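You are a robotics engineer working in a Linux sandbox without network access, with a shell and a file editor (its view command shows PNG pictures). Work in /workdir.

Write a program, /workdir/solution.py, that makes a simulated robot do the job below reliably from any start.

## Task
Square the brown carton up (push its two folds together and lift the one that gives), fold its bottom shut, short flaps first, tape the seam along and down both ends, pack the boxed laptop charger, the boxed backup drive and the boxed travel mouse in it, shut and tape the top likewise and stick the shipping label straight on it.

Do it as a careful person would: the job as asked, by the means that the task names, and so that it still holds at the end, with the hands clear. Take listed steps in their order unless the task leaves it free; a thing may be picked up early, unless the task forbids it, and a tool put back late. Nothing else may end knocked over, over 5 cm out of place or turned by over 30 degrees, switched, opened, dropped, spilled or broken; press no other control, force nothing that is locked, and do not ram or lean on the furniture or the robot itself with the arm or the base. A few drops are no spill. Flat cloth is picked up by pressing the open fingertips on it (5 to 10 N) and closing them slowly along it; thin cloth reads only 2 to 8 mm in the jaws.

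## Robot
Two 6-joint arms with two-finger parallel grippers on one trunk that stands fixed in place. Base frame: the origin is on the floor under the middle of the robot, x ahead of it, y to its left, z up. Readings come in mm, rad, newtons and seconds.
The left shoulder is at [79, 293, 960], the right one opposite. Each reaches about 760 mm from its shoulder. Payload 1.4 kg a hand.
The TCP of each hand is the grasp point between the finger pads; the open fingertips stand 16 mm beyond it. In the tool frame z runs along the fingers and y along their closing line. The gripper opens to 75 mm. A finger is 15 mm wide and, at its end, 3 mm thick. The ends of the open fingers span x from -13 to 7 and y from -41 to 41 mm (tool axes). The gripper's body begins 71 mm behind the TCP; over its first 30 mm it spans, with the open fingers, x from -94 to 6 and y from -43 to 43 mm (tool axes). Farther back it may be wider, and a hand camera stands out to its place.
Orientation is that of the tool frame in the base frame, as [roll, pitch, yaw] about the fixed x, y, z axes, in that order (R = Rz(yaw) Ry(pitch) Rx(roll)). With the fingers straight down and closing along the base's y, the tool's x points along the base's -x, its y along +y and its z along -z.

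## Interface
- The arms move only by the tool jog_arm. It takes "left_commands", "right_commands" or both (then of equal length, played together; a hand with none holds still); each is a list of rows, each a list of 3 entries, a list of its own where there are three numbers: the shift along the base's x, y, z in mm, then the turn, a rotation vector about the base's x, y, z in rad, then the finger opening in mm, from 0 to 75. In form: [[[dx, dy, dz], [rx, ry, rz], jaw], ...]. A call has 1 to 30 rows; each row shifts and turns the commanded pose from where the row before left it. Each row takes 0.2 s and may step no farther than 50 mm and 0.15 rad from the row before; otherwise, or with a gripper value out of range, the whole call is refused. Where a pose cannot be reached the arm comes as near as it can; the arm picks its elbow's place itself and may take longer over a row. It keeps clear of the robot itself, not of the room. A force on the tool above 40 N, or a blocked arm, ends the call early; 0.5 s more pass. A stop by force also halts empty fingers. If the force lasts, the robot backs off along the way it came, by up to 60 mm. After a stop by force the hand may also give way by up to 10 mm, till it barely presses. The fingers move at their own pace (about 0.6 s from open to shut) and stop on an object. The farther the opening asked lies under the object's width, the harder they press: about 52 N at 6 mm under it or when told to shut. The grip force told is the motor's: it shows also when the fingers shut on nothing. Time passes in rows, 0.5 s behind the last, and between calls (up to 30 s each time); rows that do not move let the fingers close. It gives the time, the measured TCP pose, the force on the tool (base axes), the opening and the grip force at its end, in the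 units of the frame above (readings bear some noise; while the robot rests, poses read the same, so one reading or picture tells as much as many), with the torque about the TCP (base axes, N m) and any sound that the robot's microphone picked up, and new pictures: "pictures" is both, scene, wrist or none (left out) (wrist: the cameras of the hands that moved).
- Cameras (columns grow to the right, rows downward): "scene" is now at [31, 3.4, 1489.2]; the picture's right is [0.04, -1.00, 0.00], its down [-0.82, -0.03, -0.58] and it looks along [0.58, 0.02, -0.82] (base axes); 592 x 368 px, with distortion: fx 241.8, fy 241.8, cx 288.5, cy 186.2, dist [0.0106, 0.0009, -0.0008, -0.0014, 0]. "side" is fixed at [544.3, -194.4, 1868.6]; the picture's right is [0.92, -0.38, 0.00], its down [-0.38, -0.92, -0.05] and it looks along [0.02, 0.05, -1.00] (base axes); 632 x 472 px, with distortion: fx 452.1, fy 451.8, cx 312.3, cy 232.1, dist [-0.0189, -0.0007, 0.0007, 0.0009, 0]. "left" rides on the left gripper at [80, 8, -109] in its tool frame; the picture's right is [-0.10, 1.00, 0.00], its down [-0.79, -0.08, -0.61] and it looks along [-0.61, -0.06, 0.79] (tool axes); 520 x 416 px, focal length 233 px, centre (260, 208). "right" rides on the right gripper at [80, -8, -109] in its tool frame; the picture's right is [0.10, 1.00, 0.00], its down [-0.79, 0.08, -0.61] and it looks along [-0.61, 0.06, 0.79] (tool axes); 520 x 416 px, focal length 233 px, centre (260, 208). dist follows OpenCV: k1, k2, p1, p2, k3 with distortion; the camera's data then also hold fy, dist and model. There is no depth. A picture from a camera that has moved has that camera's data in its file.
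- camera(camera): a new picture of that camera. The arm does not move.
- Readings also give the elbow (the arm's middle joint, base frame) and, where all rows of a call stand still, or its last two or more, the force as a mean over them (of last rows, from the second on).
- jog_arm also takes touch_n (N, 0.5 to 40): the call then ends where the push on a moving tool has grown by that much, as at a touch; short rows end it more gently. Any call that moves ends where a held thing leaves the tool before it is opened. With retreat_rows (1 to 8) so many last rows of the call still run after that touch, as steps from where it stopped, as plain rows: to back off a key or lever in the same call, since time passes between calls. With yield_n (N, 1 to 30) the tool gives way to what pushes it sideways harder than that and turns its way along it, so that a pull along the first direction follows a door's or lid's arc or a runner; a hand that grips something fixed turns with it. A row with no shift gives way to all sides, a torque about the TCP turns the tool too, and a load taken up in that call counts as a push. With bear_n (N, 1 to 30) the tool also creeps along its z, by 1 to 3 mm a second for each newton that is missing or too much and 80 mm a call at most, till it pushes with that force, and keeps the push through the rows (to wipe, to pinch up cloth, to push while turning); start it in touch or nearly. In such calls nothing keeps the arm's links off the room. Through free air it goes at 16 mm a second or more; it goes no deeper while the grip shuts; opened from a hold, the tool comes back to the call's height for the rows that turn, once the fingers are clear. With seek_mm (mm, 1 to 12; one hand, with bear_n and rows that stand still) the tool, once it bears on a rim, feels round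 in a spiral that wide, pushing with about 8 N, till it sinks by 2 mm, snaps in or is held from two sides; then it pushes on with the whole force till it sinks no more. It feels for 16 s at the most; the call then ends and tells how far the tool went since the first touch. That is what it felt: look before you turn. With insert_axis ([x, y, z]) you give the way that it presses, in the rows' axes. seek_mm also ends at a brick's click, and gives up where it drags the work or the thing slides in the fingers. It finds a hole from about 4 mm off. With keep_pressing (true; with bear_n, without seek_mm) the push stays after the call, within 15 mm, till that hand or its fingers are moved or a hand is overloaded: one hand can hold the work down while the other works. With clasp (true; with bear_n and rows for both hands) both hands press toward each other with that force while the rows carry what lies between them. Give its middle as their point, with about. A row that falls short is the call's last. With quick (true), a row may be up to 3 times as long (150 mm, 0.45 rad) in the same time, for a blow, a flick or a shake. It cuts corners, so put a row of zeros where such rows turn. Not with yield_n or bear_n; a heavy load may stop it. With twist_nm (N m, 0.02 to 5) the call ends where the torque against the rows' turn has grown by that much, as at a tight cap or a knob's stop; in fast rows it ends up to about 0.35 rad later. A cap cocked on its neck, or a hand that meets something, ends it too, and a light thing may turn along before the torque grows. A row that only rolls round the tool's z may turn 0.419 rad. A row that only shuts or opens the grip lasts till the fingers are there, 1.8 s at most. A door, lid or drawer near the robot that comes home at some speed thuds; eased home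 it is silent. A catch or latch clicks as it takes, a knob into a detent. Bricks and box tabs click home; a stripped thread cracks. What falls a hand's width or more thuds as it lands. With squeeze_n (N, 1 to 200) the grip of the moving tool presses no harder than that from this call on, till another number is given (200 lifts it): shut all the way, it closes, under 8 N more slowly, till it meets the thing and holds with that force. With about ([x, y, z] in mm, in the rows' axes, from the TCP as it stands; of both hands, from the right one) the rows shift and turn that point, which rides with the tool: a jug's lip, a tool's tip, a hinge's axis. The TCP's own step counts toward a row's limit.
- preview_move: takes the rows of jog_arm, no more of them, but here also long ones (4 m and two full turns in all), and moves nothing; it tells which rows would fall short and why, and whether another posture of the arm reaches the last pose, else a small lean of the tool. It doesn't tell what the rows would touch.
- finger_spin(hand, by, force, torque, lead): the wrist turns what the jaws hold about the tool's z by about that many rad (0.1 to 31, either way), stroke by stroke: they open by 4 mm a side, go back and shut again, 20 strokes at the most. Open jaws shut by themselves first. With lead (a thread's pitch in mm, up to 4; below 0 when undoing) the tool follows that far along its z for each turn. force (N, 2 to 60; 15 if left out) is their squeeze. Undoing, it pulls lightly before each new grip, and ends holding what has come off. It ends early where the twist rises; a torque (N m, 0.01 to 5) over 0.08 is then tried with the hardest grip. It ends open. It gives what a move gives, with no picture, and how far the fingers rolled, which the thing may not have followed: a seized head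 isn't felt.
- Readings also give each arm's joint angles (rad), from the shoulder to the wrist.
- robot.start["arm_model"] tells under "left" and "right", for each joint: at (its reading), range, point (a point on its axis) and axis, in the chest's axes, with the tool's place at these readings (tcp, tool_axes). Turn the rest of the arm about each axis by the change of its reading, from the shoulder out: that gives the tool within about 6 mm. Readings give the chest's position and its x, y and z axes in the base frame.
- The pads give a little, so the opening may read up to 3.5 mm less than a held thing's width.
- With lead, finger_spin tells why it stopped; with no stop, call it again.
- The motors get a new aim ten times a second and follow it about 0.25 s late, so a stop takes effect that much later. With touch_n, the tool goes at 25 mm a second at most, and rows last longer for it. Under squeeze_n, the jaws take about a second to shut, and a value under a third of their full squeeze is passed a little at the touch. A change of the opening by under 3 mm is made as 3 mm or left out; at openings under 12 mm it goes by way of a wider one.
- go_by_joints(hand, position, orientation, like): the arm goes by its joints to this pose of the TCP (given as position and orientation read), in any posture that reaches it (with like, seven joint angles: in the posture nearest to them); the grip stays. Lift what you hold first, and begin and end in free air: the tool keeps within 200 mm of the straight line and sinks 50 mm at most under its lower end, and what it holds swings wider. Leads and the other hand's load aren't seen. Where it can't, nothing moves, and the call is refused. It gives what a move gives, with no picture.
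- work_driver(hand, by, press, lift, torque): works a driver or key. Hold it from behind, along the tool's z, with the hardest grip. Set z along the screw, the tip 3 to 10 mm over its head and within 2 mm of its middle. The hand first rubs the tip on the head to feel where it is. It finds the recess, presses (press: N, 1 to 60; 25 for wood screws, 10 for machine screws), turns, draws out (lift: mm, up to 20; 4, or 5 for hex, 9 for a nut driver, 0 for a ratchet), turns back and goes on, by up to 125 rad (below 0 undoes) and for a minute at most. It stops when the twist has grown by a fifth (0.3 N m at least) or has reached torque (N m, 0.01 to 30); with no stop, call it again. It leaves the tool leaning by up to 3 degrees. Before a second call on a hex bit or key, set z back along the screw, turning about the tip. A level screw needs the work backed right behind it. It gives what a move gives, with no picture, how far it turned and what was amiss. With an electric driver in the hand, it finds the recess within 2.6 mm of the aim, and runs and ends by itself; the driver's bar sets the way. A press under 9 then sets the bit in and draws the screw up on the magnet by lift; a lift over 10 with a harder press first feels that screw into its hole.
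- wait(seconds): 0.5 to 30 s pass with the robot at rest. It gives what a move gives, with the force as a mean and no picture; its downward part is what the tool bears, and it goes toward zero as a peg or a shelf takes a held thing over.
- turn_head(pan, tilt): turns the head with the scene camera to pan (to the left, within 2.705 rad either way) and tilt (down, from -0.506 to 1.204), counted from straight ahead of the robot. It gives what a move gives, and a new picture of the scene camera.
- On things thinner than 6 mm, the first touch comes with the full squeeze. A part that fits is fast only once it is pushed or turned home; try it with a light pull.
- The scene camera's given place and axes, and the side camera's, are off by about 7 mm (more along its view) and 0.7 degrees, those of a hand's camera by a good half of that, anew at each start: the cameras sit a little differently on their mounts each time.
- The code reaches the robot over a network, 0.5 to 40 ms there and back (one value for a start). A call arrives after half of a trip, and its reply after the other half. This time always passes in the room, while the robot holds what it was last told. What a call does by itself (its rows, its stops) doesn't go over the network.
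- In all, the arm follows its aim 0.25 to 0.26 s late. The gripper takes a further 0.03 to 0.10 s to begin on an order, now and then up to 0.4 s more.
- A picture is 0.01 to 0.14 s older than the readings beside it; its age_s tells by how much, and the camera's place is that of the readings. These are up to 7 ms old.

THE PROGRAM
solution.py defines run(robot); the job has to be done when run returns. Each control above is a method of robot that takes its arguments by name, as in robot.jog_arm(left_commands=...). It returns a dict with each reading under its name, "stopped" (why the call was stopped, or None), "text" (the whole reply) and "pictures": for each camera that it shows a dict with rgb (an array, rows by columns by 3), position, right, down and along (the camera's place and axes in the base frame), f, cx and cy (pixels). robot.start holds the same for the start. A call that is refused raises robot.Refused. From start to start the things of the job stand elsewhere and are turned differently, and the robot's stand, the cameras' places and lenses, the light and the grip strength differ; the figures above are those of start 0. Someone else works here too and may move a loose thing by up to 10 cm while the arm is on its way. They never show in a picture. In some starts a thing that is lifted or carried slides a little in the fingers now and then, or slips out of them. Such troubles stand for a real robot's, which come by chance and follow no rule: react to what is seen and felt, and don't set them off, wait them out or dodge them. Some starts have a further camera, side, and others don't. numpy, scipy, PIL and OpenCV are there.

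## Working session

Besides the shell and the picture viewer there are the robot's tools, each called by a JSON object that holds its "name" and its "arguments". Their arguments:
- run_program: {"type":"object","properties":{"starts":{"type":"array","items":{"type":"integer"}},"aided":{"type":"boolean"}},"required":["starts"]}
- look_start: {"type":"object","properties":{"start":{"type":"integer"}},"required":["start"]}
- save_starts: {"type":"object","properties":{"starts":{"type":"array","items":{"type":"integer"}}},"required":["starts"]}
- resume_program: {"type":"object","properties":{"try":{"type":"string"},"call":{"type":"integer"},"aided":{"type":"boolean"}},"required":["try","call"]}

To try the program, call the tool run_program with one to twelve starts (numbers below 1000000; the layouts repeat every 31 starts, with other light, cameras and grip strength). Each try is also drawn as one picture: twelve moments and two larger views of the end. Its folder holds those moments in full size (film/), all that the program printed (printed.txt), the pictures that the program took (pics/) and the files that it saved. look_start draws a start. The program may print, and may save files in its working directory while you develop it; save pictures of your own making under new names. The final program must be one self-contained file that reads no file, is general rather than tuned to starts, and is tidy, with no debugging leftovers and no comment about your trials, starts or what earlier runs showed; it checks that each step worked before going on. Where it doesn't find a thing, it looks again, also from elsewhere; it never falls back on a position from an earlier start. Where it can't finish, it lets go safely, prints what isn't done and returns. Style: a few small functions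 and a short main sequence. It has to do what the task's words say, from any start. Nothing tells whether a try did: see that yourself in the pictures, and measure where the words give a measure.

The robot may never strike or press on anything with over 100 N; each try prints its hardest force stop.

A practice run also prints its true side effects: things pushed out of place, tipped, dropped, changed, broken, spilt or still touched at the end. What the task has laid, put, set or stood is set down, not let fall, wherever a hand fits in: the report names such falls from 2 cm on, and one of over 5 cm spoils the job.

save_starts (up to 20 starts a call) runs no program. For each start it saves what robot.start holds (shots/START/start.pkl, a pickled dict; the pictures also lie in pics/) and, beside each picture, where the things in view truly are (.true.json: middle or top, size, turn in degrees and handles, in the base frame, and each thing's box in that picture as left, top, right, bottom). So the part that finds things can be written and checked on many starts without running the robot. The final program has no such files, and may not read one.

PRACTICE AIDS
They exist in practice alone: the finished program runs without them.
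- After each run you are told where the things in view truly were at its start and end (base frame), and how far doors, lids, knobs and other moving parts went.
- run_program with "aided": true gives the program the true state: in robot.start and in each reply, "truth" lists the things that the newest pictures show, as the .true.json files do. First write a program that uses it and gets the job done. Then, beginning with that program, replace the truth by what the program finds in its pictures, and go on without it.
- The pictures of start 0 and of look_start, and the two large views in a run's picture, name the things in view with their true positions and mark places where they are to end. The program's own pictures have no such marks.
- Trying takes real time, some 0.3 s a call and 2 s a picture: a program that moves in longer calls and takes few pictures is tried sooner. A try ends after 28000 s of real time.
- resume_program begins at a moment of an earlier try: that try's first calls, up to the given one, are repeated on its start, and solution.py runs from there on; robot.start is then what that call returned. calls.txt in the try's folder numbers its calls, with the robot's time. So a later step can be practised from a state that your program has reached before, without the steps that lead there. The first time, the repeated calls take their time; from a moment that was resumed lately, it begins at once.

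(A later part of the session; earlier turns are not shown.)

```bash
cd /workdir && ls && wc -l src/*.py && cat src/66_tape.py && cat tools/kit.py && cat tools/sol
```

```text
__pycache__
build
pics
runs
shots
solution.py
src
start0
tools
v
  139 src/10_base.py
  320 src/20_sight.py
   84 src/30_things.py
  145 src/40_arms.py
  109 src/45_plan.py
   76 src/50_survey.py
   35 src/60_gun.py
  109 src/62_square.py
  181 src/64_flaps.py
   84 src/66_tape.py
   55 src/68_turn.py
 1337 total


# ---------------------------------------------------------------- taping

END_WALL, ROLLER_PUSH, WALL_HOLD = LONG / 2 + BOARD + 12, 8.0, 22.0


def roller_aim(bot, along, height, tilt, force=ZERO):
    """The gun upright over the seam, its roller's axis so far along the carton and over its top.

    At tilt 0 the gun points straight down; with a negative tilt its handle leads the way.
    """
    pose = bot.belief['carton']
    ahead = level(pose[2])
    x, y = mix(-Z, ahead, tilt), mix(-ahead, -Z, tilt)
    point = on_bench(pose, rim(bot) + BOARD / 2 + height) + along * ahead
    return Aim(point, np.column_stack([x, y, np.cross(x, y)]) @ WORK_GRASP, None, force, WORK_GRASP.T @ (ROLLER - HANDLE))


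class Roller:
    """Steers the gun's roller over the carton against the drag of the tape."""

    def __init__(self, bot):
        self.bot, self.shift, self.lead = bot, ZERO, ZERO

    def to(self, along, height, out=ZERO, push=ROLLER_PUSH, within=20):
        """Bring the roller to a place; out is the normal of the face that it presses on."""
        bot = self.bot
        aim = roller_aim(bot, along, height, np.interp(along, [-100, 0, 100], [18, 0, -57]), -push * out)
        for _ in range(6):
            self.lead = self.lead - (self.lead @ out) * out
            bot.move(6, right=aim._replace(point=aim.point + self.shift + self.lead))
            miss = bot.where('right', aim.at).point - aim.point - self.shift
            self.shift = self.shift + 0.7 * (miss @ out) * out
            self.lead = np.clip(self.lead - 0.6 * miss, -25, 25)
            m = level(bot.belief['carton'][2]); F = np.array([m, np.cross(m, Z), Z])
            bot.note(along, height, 'miss', *[np.round(F @ v).astype(int) for v in (miss, self.lead, self.shift, bot.force('right'), bot.force('left'), bot.where('left').point - bot.aims['left'].point)])
            if abs(miss @ out) > 14 or np.linalg.norm(miss) > 30:
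                break
            if np.linalg.norm(miss) < within:
                return
        raise Trouble('the roller has left its track')


def hold_beside_seam(bot):
    """Move the left hand off the seam, to press on the far flap out of the gun's way."""
    heading = bot.belief['carton'][2]
    withdraw(bot, 'left')
    spot = Aim(on_flap(bot, FAR, 90, 18, 35, 2), reaching(heading - 220, 40, -45), 0)
    bot.move(left=[spot._replace(point=spot.point + 70 * Z), spot._replace(point=spot.point + 10 * Z)])
    bot.move(5, left=spot)
    bot.move(left=spot._replace(force=-10 * Z))


def tape_seam(bot, park):
    """While the left hand holds the long flaps, tape up the right end, along the seam and down the left end."""
    along, roller = level(bot.belief['carton'][2]), Roller(bot)
    take_gun(bot, WORK_GRASP)
    bot.move(right=bot.shifted('right', 75 * Z))
    bot.travel(right=roller_aim(bot, -190, 40, 5))
    bot.move(15, right=[roller_aim(bot, -END_WALL - off, -58, 18) for off in (35, 8)])
    bot.move(left=bot.shifted('left', force=-WALL_HOLD * Z))
    roller.to(-END_WALL - 6, -58)
    roller.to(-END_WALL, -58, -along, 4)
    for height in range(-58, -9, 12):
        roller.to(-END_WALL, height, -along)
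    roller.to(-END_WALL, -4, -along, 4)
    roller.to(-END_WALL - 1, 8)
    bot.move(left=bot.shifted('left', force=-12 * Z))
    roller.to(-END_WALL + 5, 18, within=5)
    roller.to(-101, 18, within=4)
    roller.to(-101, 13, Z, 4)
    bot.show('wall')
    for place in range(-101, 100, 10):
        if place == -11:
            hold_beside_seam(bot)
            bot.show('beside')
        roller.to(place, 13, Z)
    roller.to(99, 13, Z, 3)
    roller.to(104, 17)
    roller.to(END_WALL - 2, 14, within=4)
    roller.to(END_WALL + 5, -4, within=4)
    bot.show('corner')
    bot.mark('corner')
"dev harness: logging, truth, checkpoints"
import sys,os,glob,pickle,time,traceback
sys.path[:0]=['/workdir/build']
import job
from job import *
np.set_printoptions(precision=1,suppress=True,linewidth=200)
def log(*a):
    with open('log.txt','a') as f: print(*a,file=f)
I=lambda v:np.round(v).astype(int)
class Proxy:
    def __init__(s,robot): s.r=robot;s.start=robot.start;s.Refused=robot.Refused;s.calls=0;s.truth={};s.seen=set();s.note(robot.start)
    def note(s,r):
        if r.get('truth'): s.seen={t['name'] for t in r['truth']}
        for t in r.get('truth') or []: s.truth[t['name']]=t
    def __getattr__(s,n):
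        def f(**k):
            r=getattr(s.r,n)(**k);s.calls+=1;s.note(r)
            for l in r.get('text','').split('\n'):
                if any(w in l.lower() for w in('sound','heard','microphone')): log('   ~',l[:150])
            return r
        return f
class Dev(Bot):
    def play(s,steps,hold,**k):
        q0={h:s.readings(h) for h in steps}
        try: Bot.play(s,steps,hold,**k)
        except Trouble as e: log('  TROUBLE',str(e)[:100],[l[:400] for l in s.reply['text'].split('\n') if 'reach' in l],[I(s.where(h).point) for h in steps]);raise
        fr=[f for f in traceback.extract_stack() if f.name not in('play','move','travel','grip')][-1]
        for h in steps if fr.name!='to' else ():
            a=s.aims[h];w=s.where(h,a.at);q,m=inverse(h,tcp_of(a),a.tool)
            log('%s:%d'%(fr.name[:9],fr.lineno),'%.0f'%s.reply['time'],h[0],I(w.point),'e',I(w.point-a.point),I(np.degrees(rotvec(w.tool@a.tool.T))),'F',I(s.force(h)),'g%.0f'%s.gap(h),'!!%d'%m if m<3 else '')
            with open('q.txt','a') as f: print(int(h=='left'),*inverse(h,*s.sent[h])[0],*s.readings(h),*steps[h][max(0,len(steps[h])-3)][0],*q0[h],np.linalg.norm(a.force),hold,file=f)
    def miss(s):
        T=s.robot.truth;w=[T.get('brown carton '+n) for n in('left wall','right wall')]
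        if None in w or not w[0]['name'] in s.robot.seen or not w[1]['name'] in s.robot.seen: return ''
        a,c=[np.array(x['centre']) for x in w];p=s.belief['carton'];e=p[:2]-(a+c)[:2]/2
        return 'ERR along %.1f across %.1f yaw %.1f'%(e@level(p[2])[:2],e@level(p[2]-90)[:2],wrap(p[2]-heading_of(a-c),180))
    def snap(s,c):
        v=Bot.snap(s,c);return v
    def mark(s,name):
        s.reply=s.robot.wait(seconds=0.5);d={k:v for k,v in s.__dict__.items() if k not in('robot','reply')}
        pickle.dump((d,s.robot.calls,s.robot.truth,[s.reply[h+'_position'] for h in HANDS]),open('mark_%.1f.pkl'%s.reply['time'],'wb'));log('MARK',name,'call',s.robot.calls,'t',s.reply['time'])
    def show(s,tag='',cam='side'):
        r=s.robot.camera(camera=cam if cam in s.robot.start['pictures'] or s.has_side else 'scene');T=s.robot.truth;t=T.get('brown carton')
        if t: log('   >',tag,I(t['centre']),'yaw',t['yaw'],'tilt',t.get('tilt'),'old'*('brown carton' not in s.robot.seen),' '.join('%s=%s'%(''.join(w[0] for w in n.split()[2:]),t['now']) for n,t in sorted(T.items()) if 'now' in t and n in s.robot.seen and 'back wall' not in n and 'right wall' not in n and abs(t['now'])>1.5),[n for n in s.robot.seen if 'tape' in n and n!='red tape gun'] or '')
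def begin(robot):
    p=Proxy(robot);st=robot.start
    if st['time']>0:
        found=[]
        for f in sorted(glob.glob('/workdir/runs/*/mark_*.pkl'))[::-1]:
            dt=abs(float(f.split('mark_')[1][:-4])-st['time'])
            if dt<.35:
                d,n,T,pos=pickle.load(open(f,'rb'));found.append((dt+max(np.abs(np.array(x)-st[h+'_position']).max() for h,x in zip(HANDS,pos)),len(found),f,d,n,T))
        if found and min(found)[0]<3:
            e,_,f,d,n,T=min(found)
            if e>.4:log('state mismatch',e,f)
            b=Dev.__new__(Dev);b.__dict__.update(d);b.robot=p;b.reply=st;p.calls=n;p.truth={**T,**p.truth};return b
        raise SystemExit('NO STATE %s %s %s'%(st['time'],st['left_position'],st['right_position']))
    b=Dev(p);b.has_side='side' in st['pictures'];return b
def note(s,*a): log('   #',*a)
Dev.note=note
def truths(T):
    o={}
    for n,k in(('charger','boxed laptop charger'),('drive','boxed backup drive'),('mouse','boxed travel mouse'),('feeder','shipping label'),('carton','brown carton')):
        if k in T:o[n]=np.r_[T[k]['centre'][:2],T[k]['yaw']]
    if 'red tape gun' in T:t=T['red tape gun'];o['gun']=np.r_[(t['centre']+38.5*level(t['yaw'])+9.5*level(t['yaw']+90))[:2],t['yaw']]
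    return o
def errs(belief,T):
    s=''
    for n,t in truths(T).items():
        if n in belief.slots:
            e=belief[n][:3]-t;e[2]=wrap(e[2],360 if n in('gun','feeder') else 180);s+=' %s %s'%(n[:2],e)
    return s
def pin(b):
    "shift the belief's gauge onto the truth (dev only)"
    T=truths(b.robot.truth);d=np.mean([T[n][:2]-b.belief[n][:2] for n in ITEMS],0);B=b.belief
    for n in B.slots:B.mean[B.slots[n][6:8] if n in HANDS else B.slots[n][:2]]+=d
    log('pinned',d,errs(B,b.robot.truth))

def guard(f):
    def run(robot):
        b=begin(robot)
        try: f(b)
        except (Trouble,AssertionError) as e:
            fr=traceback.extract_tb(e.__traceback__);log('FAILED',repr(e)[:150],[(x.name,x.lineno) for x in fr[1:4]]);b.show()
    return run
class DryRobot:
    "kinematic stand-in: goes exactly where it is told"
    Refused=RuntimeError
    def __init__(s,b): s.b=b;s.truth={};s.seen=set();s.calls=0;s.t=0;s.start=dict(pictures={})
    def reply(s,**k):
        r=dict(time=s.t,stopped=None,text='')
        for h in HANDS:
            p,R=s.b.sent[h];r.update({h+'_position':p,h+'_orientation':Rotation.from_matrix(R).as_euler('xyz'),h+'_joint angles':np.insert(inverse(h,p,R)[0],2,0),h+'_finger_gap':max(s.b.jaws[h],s.gap),h+'_contact_force':ZERO})
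        return r
    gap=2.5
    def jog_arm(s,**k): s.t+=.5+.2*len(k.get('left_commands',k.get('right_commands')));return s.reply()
    wait=reply
def dry(run,name=-1):
    "state of a checkpoint with a kinematic robot; pictures are skipped"
    f=sorted(glob.glob('/workdir/runs/%s*/mark_*.pkl'%run),key=lambda f:float(f.split('mark_')[1][:-4]))[name];d,n,T,pos=pickle.load(open(f,'rb'))
    b=Dev.__new__(Dev);b.__dict__.update(d);b.robot=DryRobot(b);b.robot.truth=T;b.reply=b.robot.reply();b.show=b.mark=lambda *a:None;b.snap=lambda c:None;b.miss=lambda:''
    job.refine=lambda bel,v,r,names=None,rough=False:dict.fromkeys(bel.shapes,.6)
    os.chdir('/tmp');open('log.txt','w');return b
#!/bin/bash
# tools/sol < body  -> solution.py
cd /workdir; { echo "import sys; sys.path.insert(0,'/workdir/tools')"; echo "from kit import *"; echo "@guard"; echo "def run(b):"; sed 's/^/    /'; } > solution.py; python3 tools/build.py; python3 -m py_compile solution.py build/job.py
```

```bash
cd /workdir && cat src/40_arms.py src/45_plan.py
```

```text
# ---------------------------------------------------------------- moving the arms

Aim = namedtuple('Aim', 'point tool jaw force at', defaults=(None, ZERO, TIP))
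Aim.__doc__ = 'The tool point at goes to point and exerts force there; jaw None leaves the grip.'
GIVE = np.r_[[0.28] * 3, [0.03] * 3]
REST = np.array([0.0, -0.3, 1.35, 0.55, 1.57, 0.0])


def tcp_of(aim):
    return aim.point - aim.tool @ aim.at


def aim_of(hand, joints):
    points, tool, _ = forward(hand, joints)
    return Aim(points[-1] + tool @ TIP, tool)


def between(a, b, share):
    start = tcp_of(a) + a.tool @ b.at
    return Aim(start + share * (b.point - start), rot(share * rotvec(b.tool @ a.tool.T)) @ a.tool,
               b.jaw, a.force + share * (b.force - a.force), b.at)


class Bot:
    """The robot, with its arms' errors taken out as far as the pictures have shown them."""

    def __init__(self, robot):
        self.robot, self.reply, self.belief = robot, robot.start, Belief()
        self.belief.set('scene', 0, HEAD_SIGMA)
        self.mounts, self.sent, self.aims, self.bench_colours = {}, {}, {}, {}
        self.jaws = dict.fromkeys(HANDS, 75.0)
        self.loads = dict.fromkeys(HANDS, (0.0, ZERO))
        for hand in HANDS:
            self.belief.set(hand, 0, ARM_SIGMA)
            self.take_up(hand)
            (tcp, tool), (eye, axes) = self.sent[hand], camera_pose(robot.start['pictures'][hand])
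            self.mounts[hand] = tool.T @ (eye - tcp), tool.T @ axes

    def note(self, *words):
        pass

    def take_up(self, hand):
        """Go on from where the hand has got to."""
        self.sent[hand] = (np.array(self.reply[hand + '_position'], float),
                           Rotation.from_euler('xyz', self.reply[hand + '_orientation']).as_matrix())
        self.aims[hand] = self.where(hand)

    def readings(self, hand):
        return np.delete(self.reply[hand + '_joint angles'], 2)

    def joints(self, hand):
        """The joint readings, less what the links give under load."""
        return self.readings(hand) - GIVE * (inverse(hand, *self.sent[hand])[0] - self.readings(hand))

    def where(self, hand, at=TIP):
        points, tool, _ = true_arm(hand, self.joints(hand), self.belief[hand])
        return Aim(points[-1] + tool @ at, tool, at=at)

    def gap(self, hand):
        return self.reply[hand + '_finger_gap']

    def force(self, hand):
        return np.array(self.reply.get(hand + '_mean force', self.reply[hand + '_contact_force']))

    def shifted(self, hand, shift=ZERO, **changes):
        return self.aims[hand]._replace(point=self.aims[hand].point + shift, **{'jaw': None, **changes})

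    def command(self, hand, aim):
        """The joint command that brings the true tool to the aim, bearing its force and load."""
        errors = self.belief[hand]
        joints = inverse(hand, tcp_of(aim) - errors[6:9], aim.tool)[0]
        points, _, axes = forward(hand, joints)
        weight, middle = self.loads[hand]
        moments = (np.cross(aim.point - points[:6], aim.force)
                   + np.cross(tcp_of(aim) + aim.tool @ middle - points[:6], weight * Z))
        bearing = (1 + GIVE) * (axes * moments).sum(1) / STIFFNESS
        return joints - errors[:6] - droop(hand, joints) + bearing

    def move(self, speed=25, swing=0.11, hold=1, **paths):
        """Move the named hands in step, on straight lines through an aim or a list of aims."""
        paths = {hand: path if isinstance(path, list) else [path] for hand, path in paths.items()}
        steps = {hand: [] for hand in paths}
        for stage in zip(*paths.values()):
            legs = [(hand, self.aims[hand], goal) for hand, goal in zip(paths, stage)]
            count = int(max(max(np.linalg.norm(b.point - between(a, b, 0).point) / speed,
                                np.linalg.norm(rotvec(b.tool @ a.tool.T)) / swing,
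                                np.linalg.norm(b.force - a.force) / 4) for _, a, b in legs) + 0.999) or 1
            for hand, a, b in legs:
                steps[hand] += [(self.command(hand, between(a, b, (k + 1) / count)), b.jaw) for k in range(count)]
                self.aims[hand] = b
        self.play(steps, hold)

    def travel(self, hold=1, **goals):
        """Move the named hands through free air by their joints, to aims or joint angles."""
        legs = {}
        for hand, goal in goals.items():
            goal = goal if isinstance(goal, Aim) else aim_of(hand, goal)
            legs[hand] = inverse(hand, *self.sent[hand])[0], self.command(hand, goal), goal.jaw
            self.aims[hand] = goal
        count = int(max(abs(b - a) @ [9, 6, 6, 5, 5, 4] for a, b, _ in legs.values()) * 0.8) + 2
        shares = (1 - np.cos(np.pi * np.arange(1, count + 1) / count)) / 4 + np.arange(1, count + 1) / count / 2
        self.play({hand: [(a + share * (b - a), jaw) for share in shares]
                   for hand, (a, b, jaw) in legs.items()}, hold)

    def grip(self, hand, jaw):
        self.move(hold=3, **{hand: self.shifted(hand, jaw=jaw)})
        return self.gap(hand)

    def play(self, steps, hold):
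        """Send joint commands as rows; a call that is cut short is a trouble."""
        rows = {hand: [] for hand in steps}
        for stage in zip(*steps.values()):
            changes = {}
            for hand, (joints, jaw) in zip(steps, stage):
                points, tool, _ = forward(hand, np.clip(joints, JOINT_MIN + [0, 0, 0.15, 0, 0, 0] + 0.005,
                                                        JOINT_MAX - 0.005))
                changes[hand] = points[-1] - self.sent[hand][0], rotvec(tool @ self.sent[hand][1].T)
                self.sent[hand] = points[-1], tool
                self.jaws[hand] = self.jaws[hand] if jaw is None else float(jaw)
            parts = int(max(max(np.linalg.norm(shift) / 49, np.linalg.norm(spin) / 0.147)
                            for shift, spin in changes.values())) + 1
            for hand, (shift, spin) in changes.items():
                rows[hand] += [[(shift / parts).tolist(), (spin / parts).tolist(), self.jaws[hand]]] * parts
        for hand in rows:
            rows[hand] += [[[0, 0, 0], [0, 0, 0], self.jaws[hand]]] * hold
        for first in range(0, len(rows[hand]), 30):
            self.reply = self.robot.jog_arm(
                pictures='none', **{hand + '_commands': rows[hand][first:first + 30] for hand in rows})
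            if self.reply['stopped'] or 'out of reach' in self.reply['text']:
                for hand in rows:
                    self.take_up(hand)
                raise Trouble(self.reply['stopped'] or 'a pose is out of reach')

    def snap(self, camera):
        picture = self.robot.camera(camera=camera)['pictures'][camera]
        if camera == 'scene':
            view = View(camera, picture)
        else:
            view = View(camera, picture, self.joints(camera), self.mounts[camera])
        view.place(self.belief)
        if camera in self.bench_colours:
            view.classify(self.bench_colours[camera])
        return view


# ---------------------------------------------------------------- keeping clear

HAND_BALLS = np.array(
    [[x, side * (2 + 3 * t), 16 - 87 * t, 3 + 2 * t, side] for t in np.linspace(0.15, 1, 6)
     for x in np.linspace(-9 - 81 * t, 3, 2 + int(4 * t)) for side in (1, -1)]
    + [[x, y, z, 10, 0] for x in range(-84, 0, 20) for y in (-33, 0, 33) for z in (-81, -93)]
    + [[x, y, -72, 2, 0] for x in (-93, 5) for y in range(-42, 43, 21)]
    + [[x, y, -88, 10, 0] for x in (-84, -60) for y in (-58, 58)]
    + [[-44, 0, z, 34, 0] for z in (-115, -140, -166)]
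    + [[x, 0, -116, 7, 0] for x in range(0, 61, 15)] + [[83, 0, -109, 19, 0]], float)
RADII = np.r_[HAND_BALLS[:, 3], [42] * 2, [36] * 12]
BERTHS = np.r_[np.maximum(HAND_BALLS[:, 3] + 4, 1.65 * HAND_BALLS[:, 3] - 1), 50, 46, 46, 46, 50, 56, 70, 90, 112,
               112, 90, 80, 80, 80]
FROM_TIP = np.r_[np.clip((TIP[2] - HAND_BALLS[:, 2]) / 100, 0.15, 1), [1] * 14]


def balls(hand, aim, jaw):
    """Centres of balls that fill the hand and the arm, and the room to the joints' limits."""
    joints, room = inverse(hand, tcp_of(aim), aim.tool)
    points = forward(hand, joints)[0]
    local = HAND_BALLS[:, :3] + HAND_BALLS[:, 4:] * jaw / 2 * Y
    return np.vstack([tcp_of(aim) + local @ aim.tool.T, np.linspace(points[4], points[3], 2),
                      np.linspace(points[3], points[2], 7), np.linspace(points[2], points[1], 5)]), room


def obstacles(bot, ignore=(), touched=()):
    """The faces of the things' solids, and whether the fingertips are meant to touch them."""
    return [(*faces(solid), name in touched) for name in bot.belief.shapes if name not in ('mat', *ignore)
            for solid in bot.belief.solids(name)]


def ease(hand, aim, jaw, walls, other=None):
    """How freely the hand stands there: the least of its clearance (mm) and its joints' room."""
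    centres, room = balls(hand, aim, jaw)
    gaps = [ROOM_LEFT - centres[:, 1] - RADII]
    for normals, offsets, touched in walls + [(Z[None], BENCH, True)]:
        gap = (centres @ normals.T - offsets).max(1) - RADII
        gaps.append((gap + 2) / FROM_TIP if touched else gap)
    if other is not None:
        gaps.append((cdist(centres, other[0]) - BERTHS).min(1) - BERTHS)
    return min(2 * room, np.min(gaps))


def other_hand(hand):
    return HANDS[hand == 'left']


def choose(bot, hand, plans, scenes, beside=(None,), enough=25):
    """The plan (a list of aims) whose tightest aim is the easiest; earlier plans win ties.

    scenes are the obstacles, and beside the other hand's aims, at each step of a plan.
    """
    mate = other_hand(hand)
    others = [aim and balls(mate, aim, bot.jaws[mate] if aim.jaw is None else aim.jaw) for aim in beside]
    best, best_ease = None, -np.inf
    for plan in plans:
        least, jaw = enough, bot.jaws[hand]
        for aim in plan:
            if least > best_ease:
                least = min(least, 2 * inverse(hand, tcp_of(aim), aim.tool)[1])
        for aim, walls, other in zip(plan, cycle(scenes), cycle(others)):
            jaw = jaw if aim.jaw is None else aim.jaw
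            if least > best_ease:
                least = min(least, ease(hand, aim, jaw, walls, other))
        if least > best_ease:
            best, best_ease = plan, least
        if best_ease >= enough:
            break
    bot.note('ease', hand, round(best_ease), describe(best[0].tool))
    if best_ease < 0:
        raise Trouble(f'the {hand} hand finds no room')
    return best


def describe(tool):
    heading, slope = heading_of(tool[:, 2]), np.degrees(np.arcsin(-tool[2, 2]))
    return round(heading), round(slope), round(heading_of((reaching(heading, slope).T @ tool)[:, 0]))


TOOLS = [reaching(heading, slope, roll) for slope in (60, 70, 50, 80, 40, 30, 20)
         for heading in range(-140, 141, 20) for roll in range(-180, 180, 30)]


def go(bot, hand, goal, ignore=()):
    """Travel through free air to an aim or to joint angles, by the clearest of a few ways."""
    end = inverse(hand, tcp_of(goal), goal.tool)[0] if isinstance(goal, Aim) else goal
    start, walls, mate = bot.readings(hand), obstacles(bot, ignore), other_hand(hand)
    other = balls(mate, bot.where(mate), bot.jaws[mate])
    raised = [np.r_[q[0], REST[1:3], q[3:]] for q in (start, end)]
    ways = [[], [(start + end) / 2 + [0, -0.3, -0.1, 0.2, 0, 0]], [(start + end) / 4 + REST / 2], [REST], raised]

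    def way_ease(way):
        stops = [start, *way, end]
        return min(20, *(ease(hand, aim_of(hand, np.clip(q, JOINT_MIN + 0.2, JOINT_MAX - 0.2)), 75, walls, other)
                         for a, b in zip(stops, stops[1:]) for q in np.linspace(a, b, 9)[1:-1]))
    for joints in max(ways, key=way_ease):
        bot.travel(hold=0, **{hand: joints})
    bot.travel(**{hand: goal})


def pointing_at(hand, target, distance):
    """Aims from which the hand's camera has the target in the free half of its picture."""
    straight = heading_of(target - shoulder(hand))
    for slope in (55, 45, 65, 35):
        for heading in straight - SIDE[hand] * np.array([25, 10, 40, -5]):
            tool = reaching(heading, slope)
            yield [Aim(target - tool @ [10, 0, distance], tool, 75)]
```

```bash
cd /workdir && cat src/64_flaps.py src/60_gun.py
```

```text
# ---------------------------------------------------------------- folding flaps

LEFT_END, RIGHT_END, NEAR, FAR = range(4)
LEANS = {'left': (70, 80, 60, 50, 40, 30, 20, 10, 0), 'right': (-25, -15, -35, -5)}


def rim(bot):
    return bot.belief.shapes['carton'].args[0]


def hinge(bot, flap):
    return hinges(rim(bot), bot.belief['carton'])[flap]


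def on_flap(bot, flap, angle, reach, along, off):
    """A point off the middle plane of an upper flap that is folded in by an angle."""
    middle, half, inward = hinge(bot, flap)
    return middle + along * unit(half) + reach * mix(Z, inward, angle) + off * mix(-inward, Z, angle)


def scene_with(bot, angles, touched=(), held=None):
    """The obstacles as they are once some flaps stand at other angles, without a flap that is held."""
    pose = bot.belief['carton']
    pose[4 + np.array(list(angles), int)] = list(angles.values())
    return obstacles(bot, ['carton']) + [(*faces(solid), k // 2 in touched)
                                         for k, solid in enumerate(box_shape(rim(bot), pose)) if (k - 1) / 2 != held]


def believe_flaps(bot, angles):
    for flap, angle in angles.items():
        bot.belief.mean[bot.belief.slots['carton'][4 + flap]] = angle


def believe_square(bot):
    """The carton has been pushed square about its near wall."""
    middle = hinge(bot, NEAR)[0] + (SHORT + BOARD) / 2 * hinge(bot, NEAR)[2]
    bot.belief.mean[bot.belief.slots['carton'][[0, 1, 3]]] = *middle[:2], 0


def pinch_flap(bot, hand, flap, angles=(), reach=58, shared=2):
    """Pinch a long flap at the hand's own end and bear down; gives aims that swing it through some angles.

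    The other hand stays where it is for the first few of the steps.
    """
    _, half, inward = hinge(bot, flap)
    own, now = SIDE[hand] * unit(half), bot.belief['carton'][4 + flap]
    angles = [now, now, *angles]

    def path(lean, side, place):
        aims = [Aim(on_flap(bot, flap, angle, reach, SIDE[hand] * place, 0),
                    frame(-mix(mix(Z, inward, angle), own, lean), side * own), 9, at=ZERO) for angle in angles]
        return [aims[0]._replace(point=aims[0].point - back * aims[0].tool[:, 2], jaw=30) for back in (65, 0)] + aims[2:]
    aims = choose(bot, hand, (path(lean, side, place) for place in (85, 75, 65, 55) for lean in LEANS[hand]
                              for side in (1, -1)), [scene_with(bot, {}, [flap, LEFT_END, RIGHT_END], flap)],
                  [bot.where(other_hand(hand))] * shared + [None] * len(angles), 14)
    aims = approach(bot, hand, flap, aims)
    bot.move(12, **{hand: aims[:2]})
    if not 0.7 < bot.grip(hand, 0) < 8:
        raise Trouble('the flap is not in the fingers')
    bot.move(**{hand: bot.shifted(hand, force=-3 * Z)})
    return [aim._replace(jaw=None, force=-3 * Z) for aim in aims[2:]]


def withdraw(bot, hand, jaw=None):
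    """Ease off, open the jaws if told, and draw the hand back."""
    if jaw:
        bot.move(hold=3, **{hand: bot.shifted(hand, force=ZERO, jaw=jaw)})
    lift = 0 if jaw else 30
    bot.move(15, **{hand: bot.shifted(hand, lift * Z - 60 * bot.aims[hand].tool[:, 2], force=ZERO)})


def flap_path(bot, hand, flap, angles, ways, tools, jaw=0, others={}, beside=None, rising=0, push=3):
    """Aims that swing a flap through some angles with a fingertip, by the clearest of the tools and ways.

    A way is the reach from the hinge and the place along it, for all angles or for each. With open
    jaws the flap stands between the fingers, and the outer finger pushes it. The last aim also has
    to suit the angles of other flaps, and an aim of the other hand, if these are given. The fingers
    get steeper by rising as the flap goes down.
    """
    inward, now = hinge(bot, flap)[2], bot.belief['carton'][4 + flap]
    steps = [(now, 0, 30, 45 if jaw else 10), (now, 0, 25, 0), (now, 0, 4, 0)]
    steps += [(angle, k, 2, 0) for k, angle in enumerate(angles)]

    def path(tool, way):
        tip = TIP - jaw / 2 * Y * np.sign(inward @ tool[:, 1])
        reach, place, _ = np.broadcast_arrays(*way, angles)
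        upright = unit(np.cross(Z, tool[:, 2]))
        return [Aim(on_flap(bot, flap, angle, reach[k], place[k], off) + lift * Z,
                    turn(upright, rising * np.clip(angle / 70, 0, 1)) @ tool, jaw,
                    push * (off == 2) * mix(inward, -Z, angle), tip) for angle, k, off, lift in steps]
    scenes = [scene_with(bot, {flap: step[0]}, [flap]) for step in steps[:-1]]
    scenes.append(scene_with(bot, {flap: angles[-1], **others}, range(max(flap, RIGHT_END) + 1 + (flap == NEAR))))
    mate = bot.where(other_hand(hand))
    return choose(bot, hand, (path(tool, way) for tool in tools for way in ways), scenes,
                  [mate] * len(scenes[1:]) + [beside or mate], 20)


def approach(bot, hand, flap, aims):
    """Go to the first of some aims at a flap and look at the carton; gives the aims as they should then be."""
    go(bot, hand, aims[0])
    middle, half, _ = hinge(bot, flap)
    bot.note('fit', round(glance(bot, CAMERAS, 'carton', [7, 7, 3, 2, 5, 5, 3, 3], (26, 18, 12, 7, 4)), 2), bot.belief['carton'], bot.miss())
    spin = turn(Z, heading_of(hinge(bot, flap)[1]) - heading_of(half))
    return [aim._replace(point=hinge(bot, flap)[0] + spin @ (aim.point - middle), tool=spin @ aim.tool) for aim in aims]


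def press_flap(bot, hand, flap, angles, *plan, **options):
    bot.move(10, **{hand: approach(bot, hand, flap, flap_path(bot, hand, flap, angles, *plan, **options))})
    believe_flaps(bot, {flap: angles[-1]})
    bot.show(hand)


def straddling(closing, slopes, twists=(0,)):
    """Tool frames whose jaws close along a level direction."""
    ahead = np.cross(closing, Z)
    return [frame(fingers, side * np.cross(turn(Z, twist) @ closing, fingers)) for twist in twists for slope in slopes
            for fingers in [turn(Z, twist) @ mix(ahead, -Z, slope)] for side in (1, -1)]


def shut_short_flaps(bot):
    """Fold the short flaps, each while the other hand holds the near flap; the right hand ends on both."""
    heading = bot.belief['carton'][2]
    swing, beside_near = (22, 45, 70, 90), [((62, 60, 55, 50), (-57, -57, -55, -50))]
    go(bot, 'right', REST)
    bot.move(8, left=pinch_flap(bot, 'left', NEAR, (-12, -20, -8), 65, 3))
    believe_flaps(bot, {NEAR: -7})
    believe_square(bot)
    aims = flap_path(bot, 'right', RIGHT_END, swing, beside_near,
                     [reaching(heading - off, slope, roll) for slope in (60, 55, 65, 50) for off in range(20, 111, 10)
                      for roll in range(-90, 91, 15)], rising=12)
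    go(bot, 'right', aims[0])
    bot.move(10, right=aims[1:])
    bot.show('right')
    bot.move(15, right=aims[0]._replace(point=aims[-1].point + 70 * Z - 50 * level(heading)))
    withdraw(bot, 'left', 30)
    go(bot, 'left', REST)
    believe_flaps(bot, {NEAR: -2, RIGHT_END: 52})
    bot.show('free')
    bot.move(right=pinch_flap(bot, 'right', NEAR, (-7,))[0]._replace(force=-8 * Z))
    believe_flaps(bot, {NEAR: -6})
    press_flap(bot, 'left', LEFT_END, swing, [((62, 60, 55, 45), (-45, -45, -40, -35))],
               [reaching(heading - off, slope, roll) for slope in (40, 45, 50) for off in (190, 200, 180, 210)
                for roll in (-90, 90, -60, 60)], push=4)
    withdraw(bot, 'right', 30)
    believe_flaps(bot, {NEAR: -2})
    press_flap(bot, 'right', RIGHT_END, (65, 78, 92), [(68, s) for s in (-25, -30, -20, -15, -10)],
               straddling(level(heading), (70, 75, 65, 80, 85)), 75, {FAR: 40})
    withdraw(bot, 'left')
    bot.show('covered')


def shut_long_flaps(bot):
    along = level(bot.belief['carton'][2])
    aims = pinch_flap(bot, 'left', FAR, (14, 27, 40, 60, 78), shared=5)
    bot.move(10, left=aims[:3])
    withdraw(bot, 'right')
    go(bot, 'right', REST)
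    bot.move(10, left=aims[3:])
    cover = (bot, 'left', NEAR, (55, 72, 90), [(55, s) for s in (50, 65)],
             straddling(np.cross(along, Z), (50, 40, 60, 30), (0, 10, 20, -10)), 45)
    believe_flaps(bot, {FAR: 90})
    later = flap_path(*cover)[-1]
    believe_flaps(bot, {FAR: 78})
    aims = approach(bot, 'right', FAR, flap_path(bot, 'right', FAR, (80, 90), [(55, s) for s in (-35, -55)], TOOLS, beside=later))
    bot.move(10, right=aims[:-1])
    withdraw(bot, 'left', 14)
    bot.show('left away')
    bot.move(12, right=aims[-1]._replace(force=-8 * Z))
    believe_flaps(bot, {FAR: 90, LEFT_END: 90, RIGHT_END: 90})
    bot.show('far down')
    bot.move(10, left=pinch_flap(bot, 'left', NEAR, (15, 30, 48, 64, 78, 60, 40), shared=9))
    believe_flaps(bot, {NEAR: 38})
    withdraw(bot, 'left', 30)
    bot.show('released')
    press_flap(*cover)
    bot.move(left=bot.shifted('left', force=-12 * Z))
    withdraw(bot, 'right')
    go(bot, 'right', REST)
    bot.show('shut')


# ---------------------------------------------------------------- handling the tape gun

HANDLE, ROLLER, GUN_MIDDLE = np.array([[-106, -26.5, 0], [103, -60, 0], [-16, -6.5, 0]])
GUN_WEIGHT = 4.5
CARRY_GRASP, WORK_GRASP = reaching(0, 80), reaching(0, 70, 180)


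def gun_aim(pose, grasp, lift=0.0, jaw=None):
    """The hand round the handle of a gun that lies at pose."""
    axes = turn(Z, pose[2])
    return Aim(on_bench(pose, 29 + lift) + axes @ HANDLE, axes @ grasp, jaw, at=ZERO)


def take_gun(bot, grasp):
    go(bot, 'right', gun_aim(bot.belief['gun'], grasp, 85, 60))
    bot.note('gun fit', glance(bot, ['right'], 'gun', [3, 3, 2]))
    pose = bot.belief['gun']
    bot.move(15, right=[gun_aim(pose, grasp, 40), gun_aim(pose, grasp)])
    if not 17 < bot.grip('right', 0) < 27:
        raise Trouble('the tape gun is not in the hand')
    bot.belief.drop('gun')
    bot.loads['right'] = GUN_WEIGHT, grasp.T @ (GUN_MIDDLE - HANDLE)
    bot.move(15, right=gun_aim(pose, grasp, 45))


def lay_gun(bot, grasp, pose):
    bot.move(20, right=gun_aim(pose, grasp, 45))
    bot.move(8, right=gun_aim(pose, grasp, 1))
    bot.loads['right'] = 0.0, ZERO
    bot.move(hold=2, right=gun_aim(pose, grasp))
    bot.grip('right', 60)
    bot.belief.set('gun', pose, [4, 4, 3], gun_shape)
    bot.move(20, right=gun_aim(pose, grasp, 85))
```

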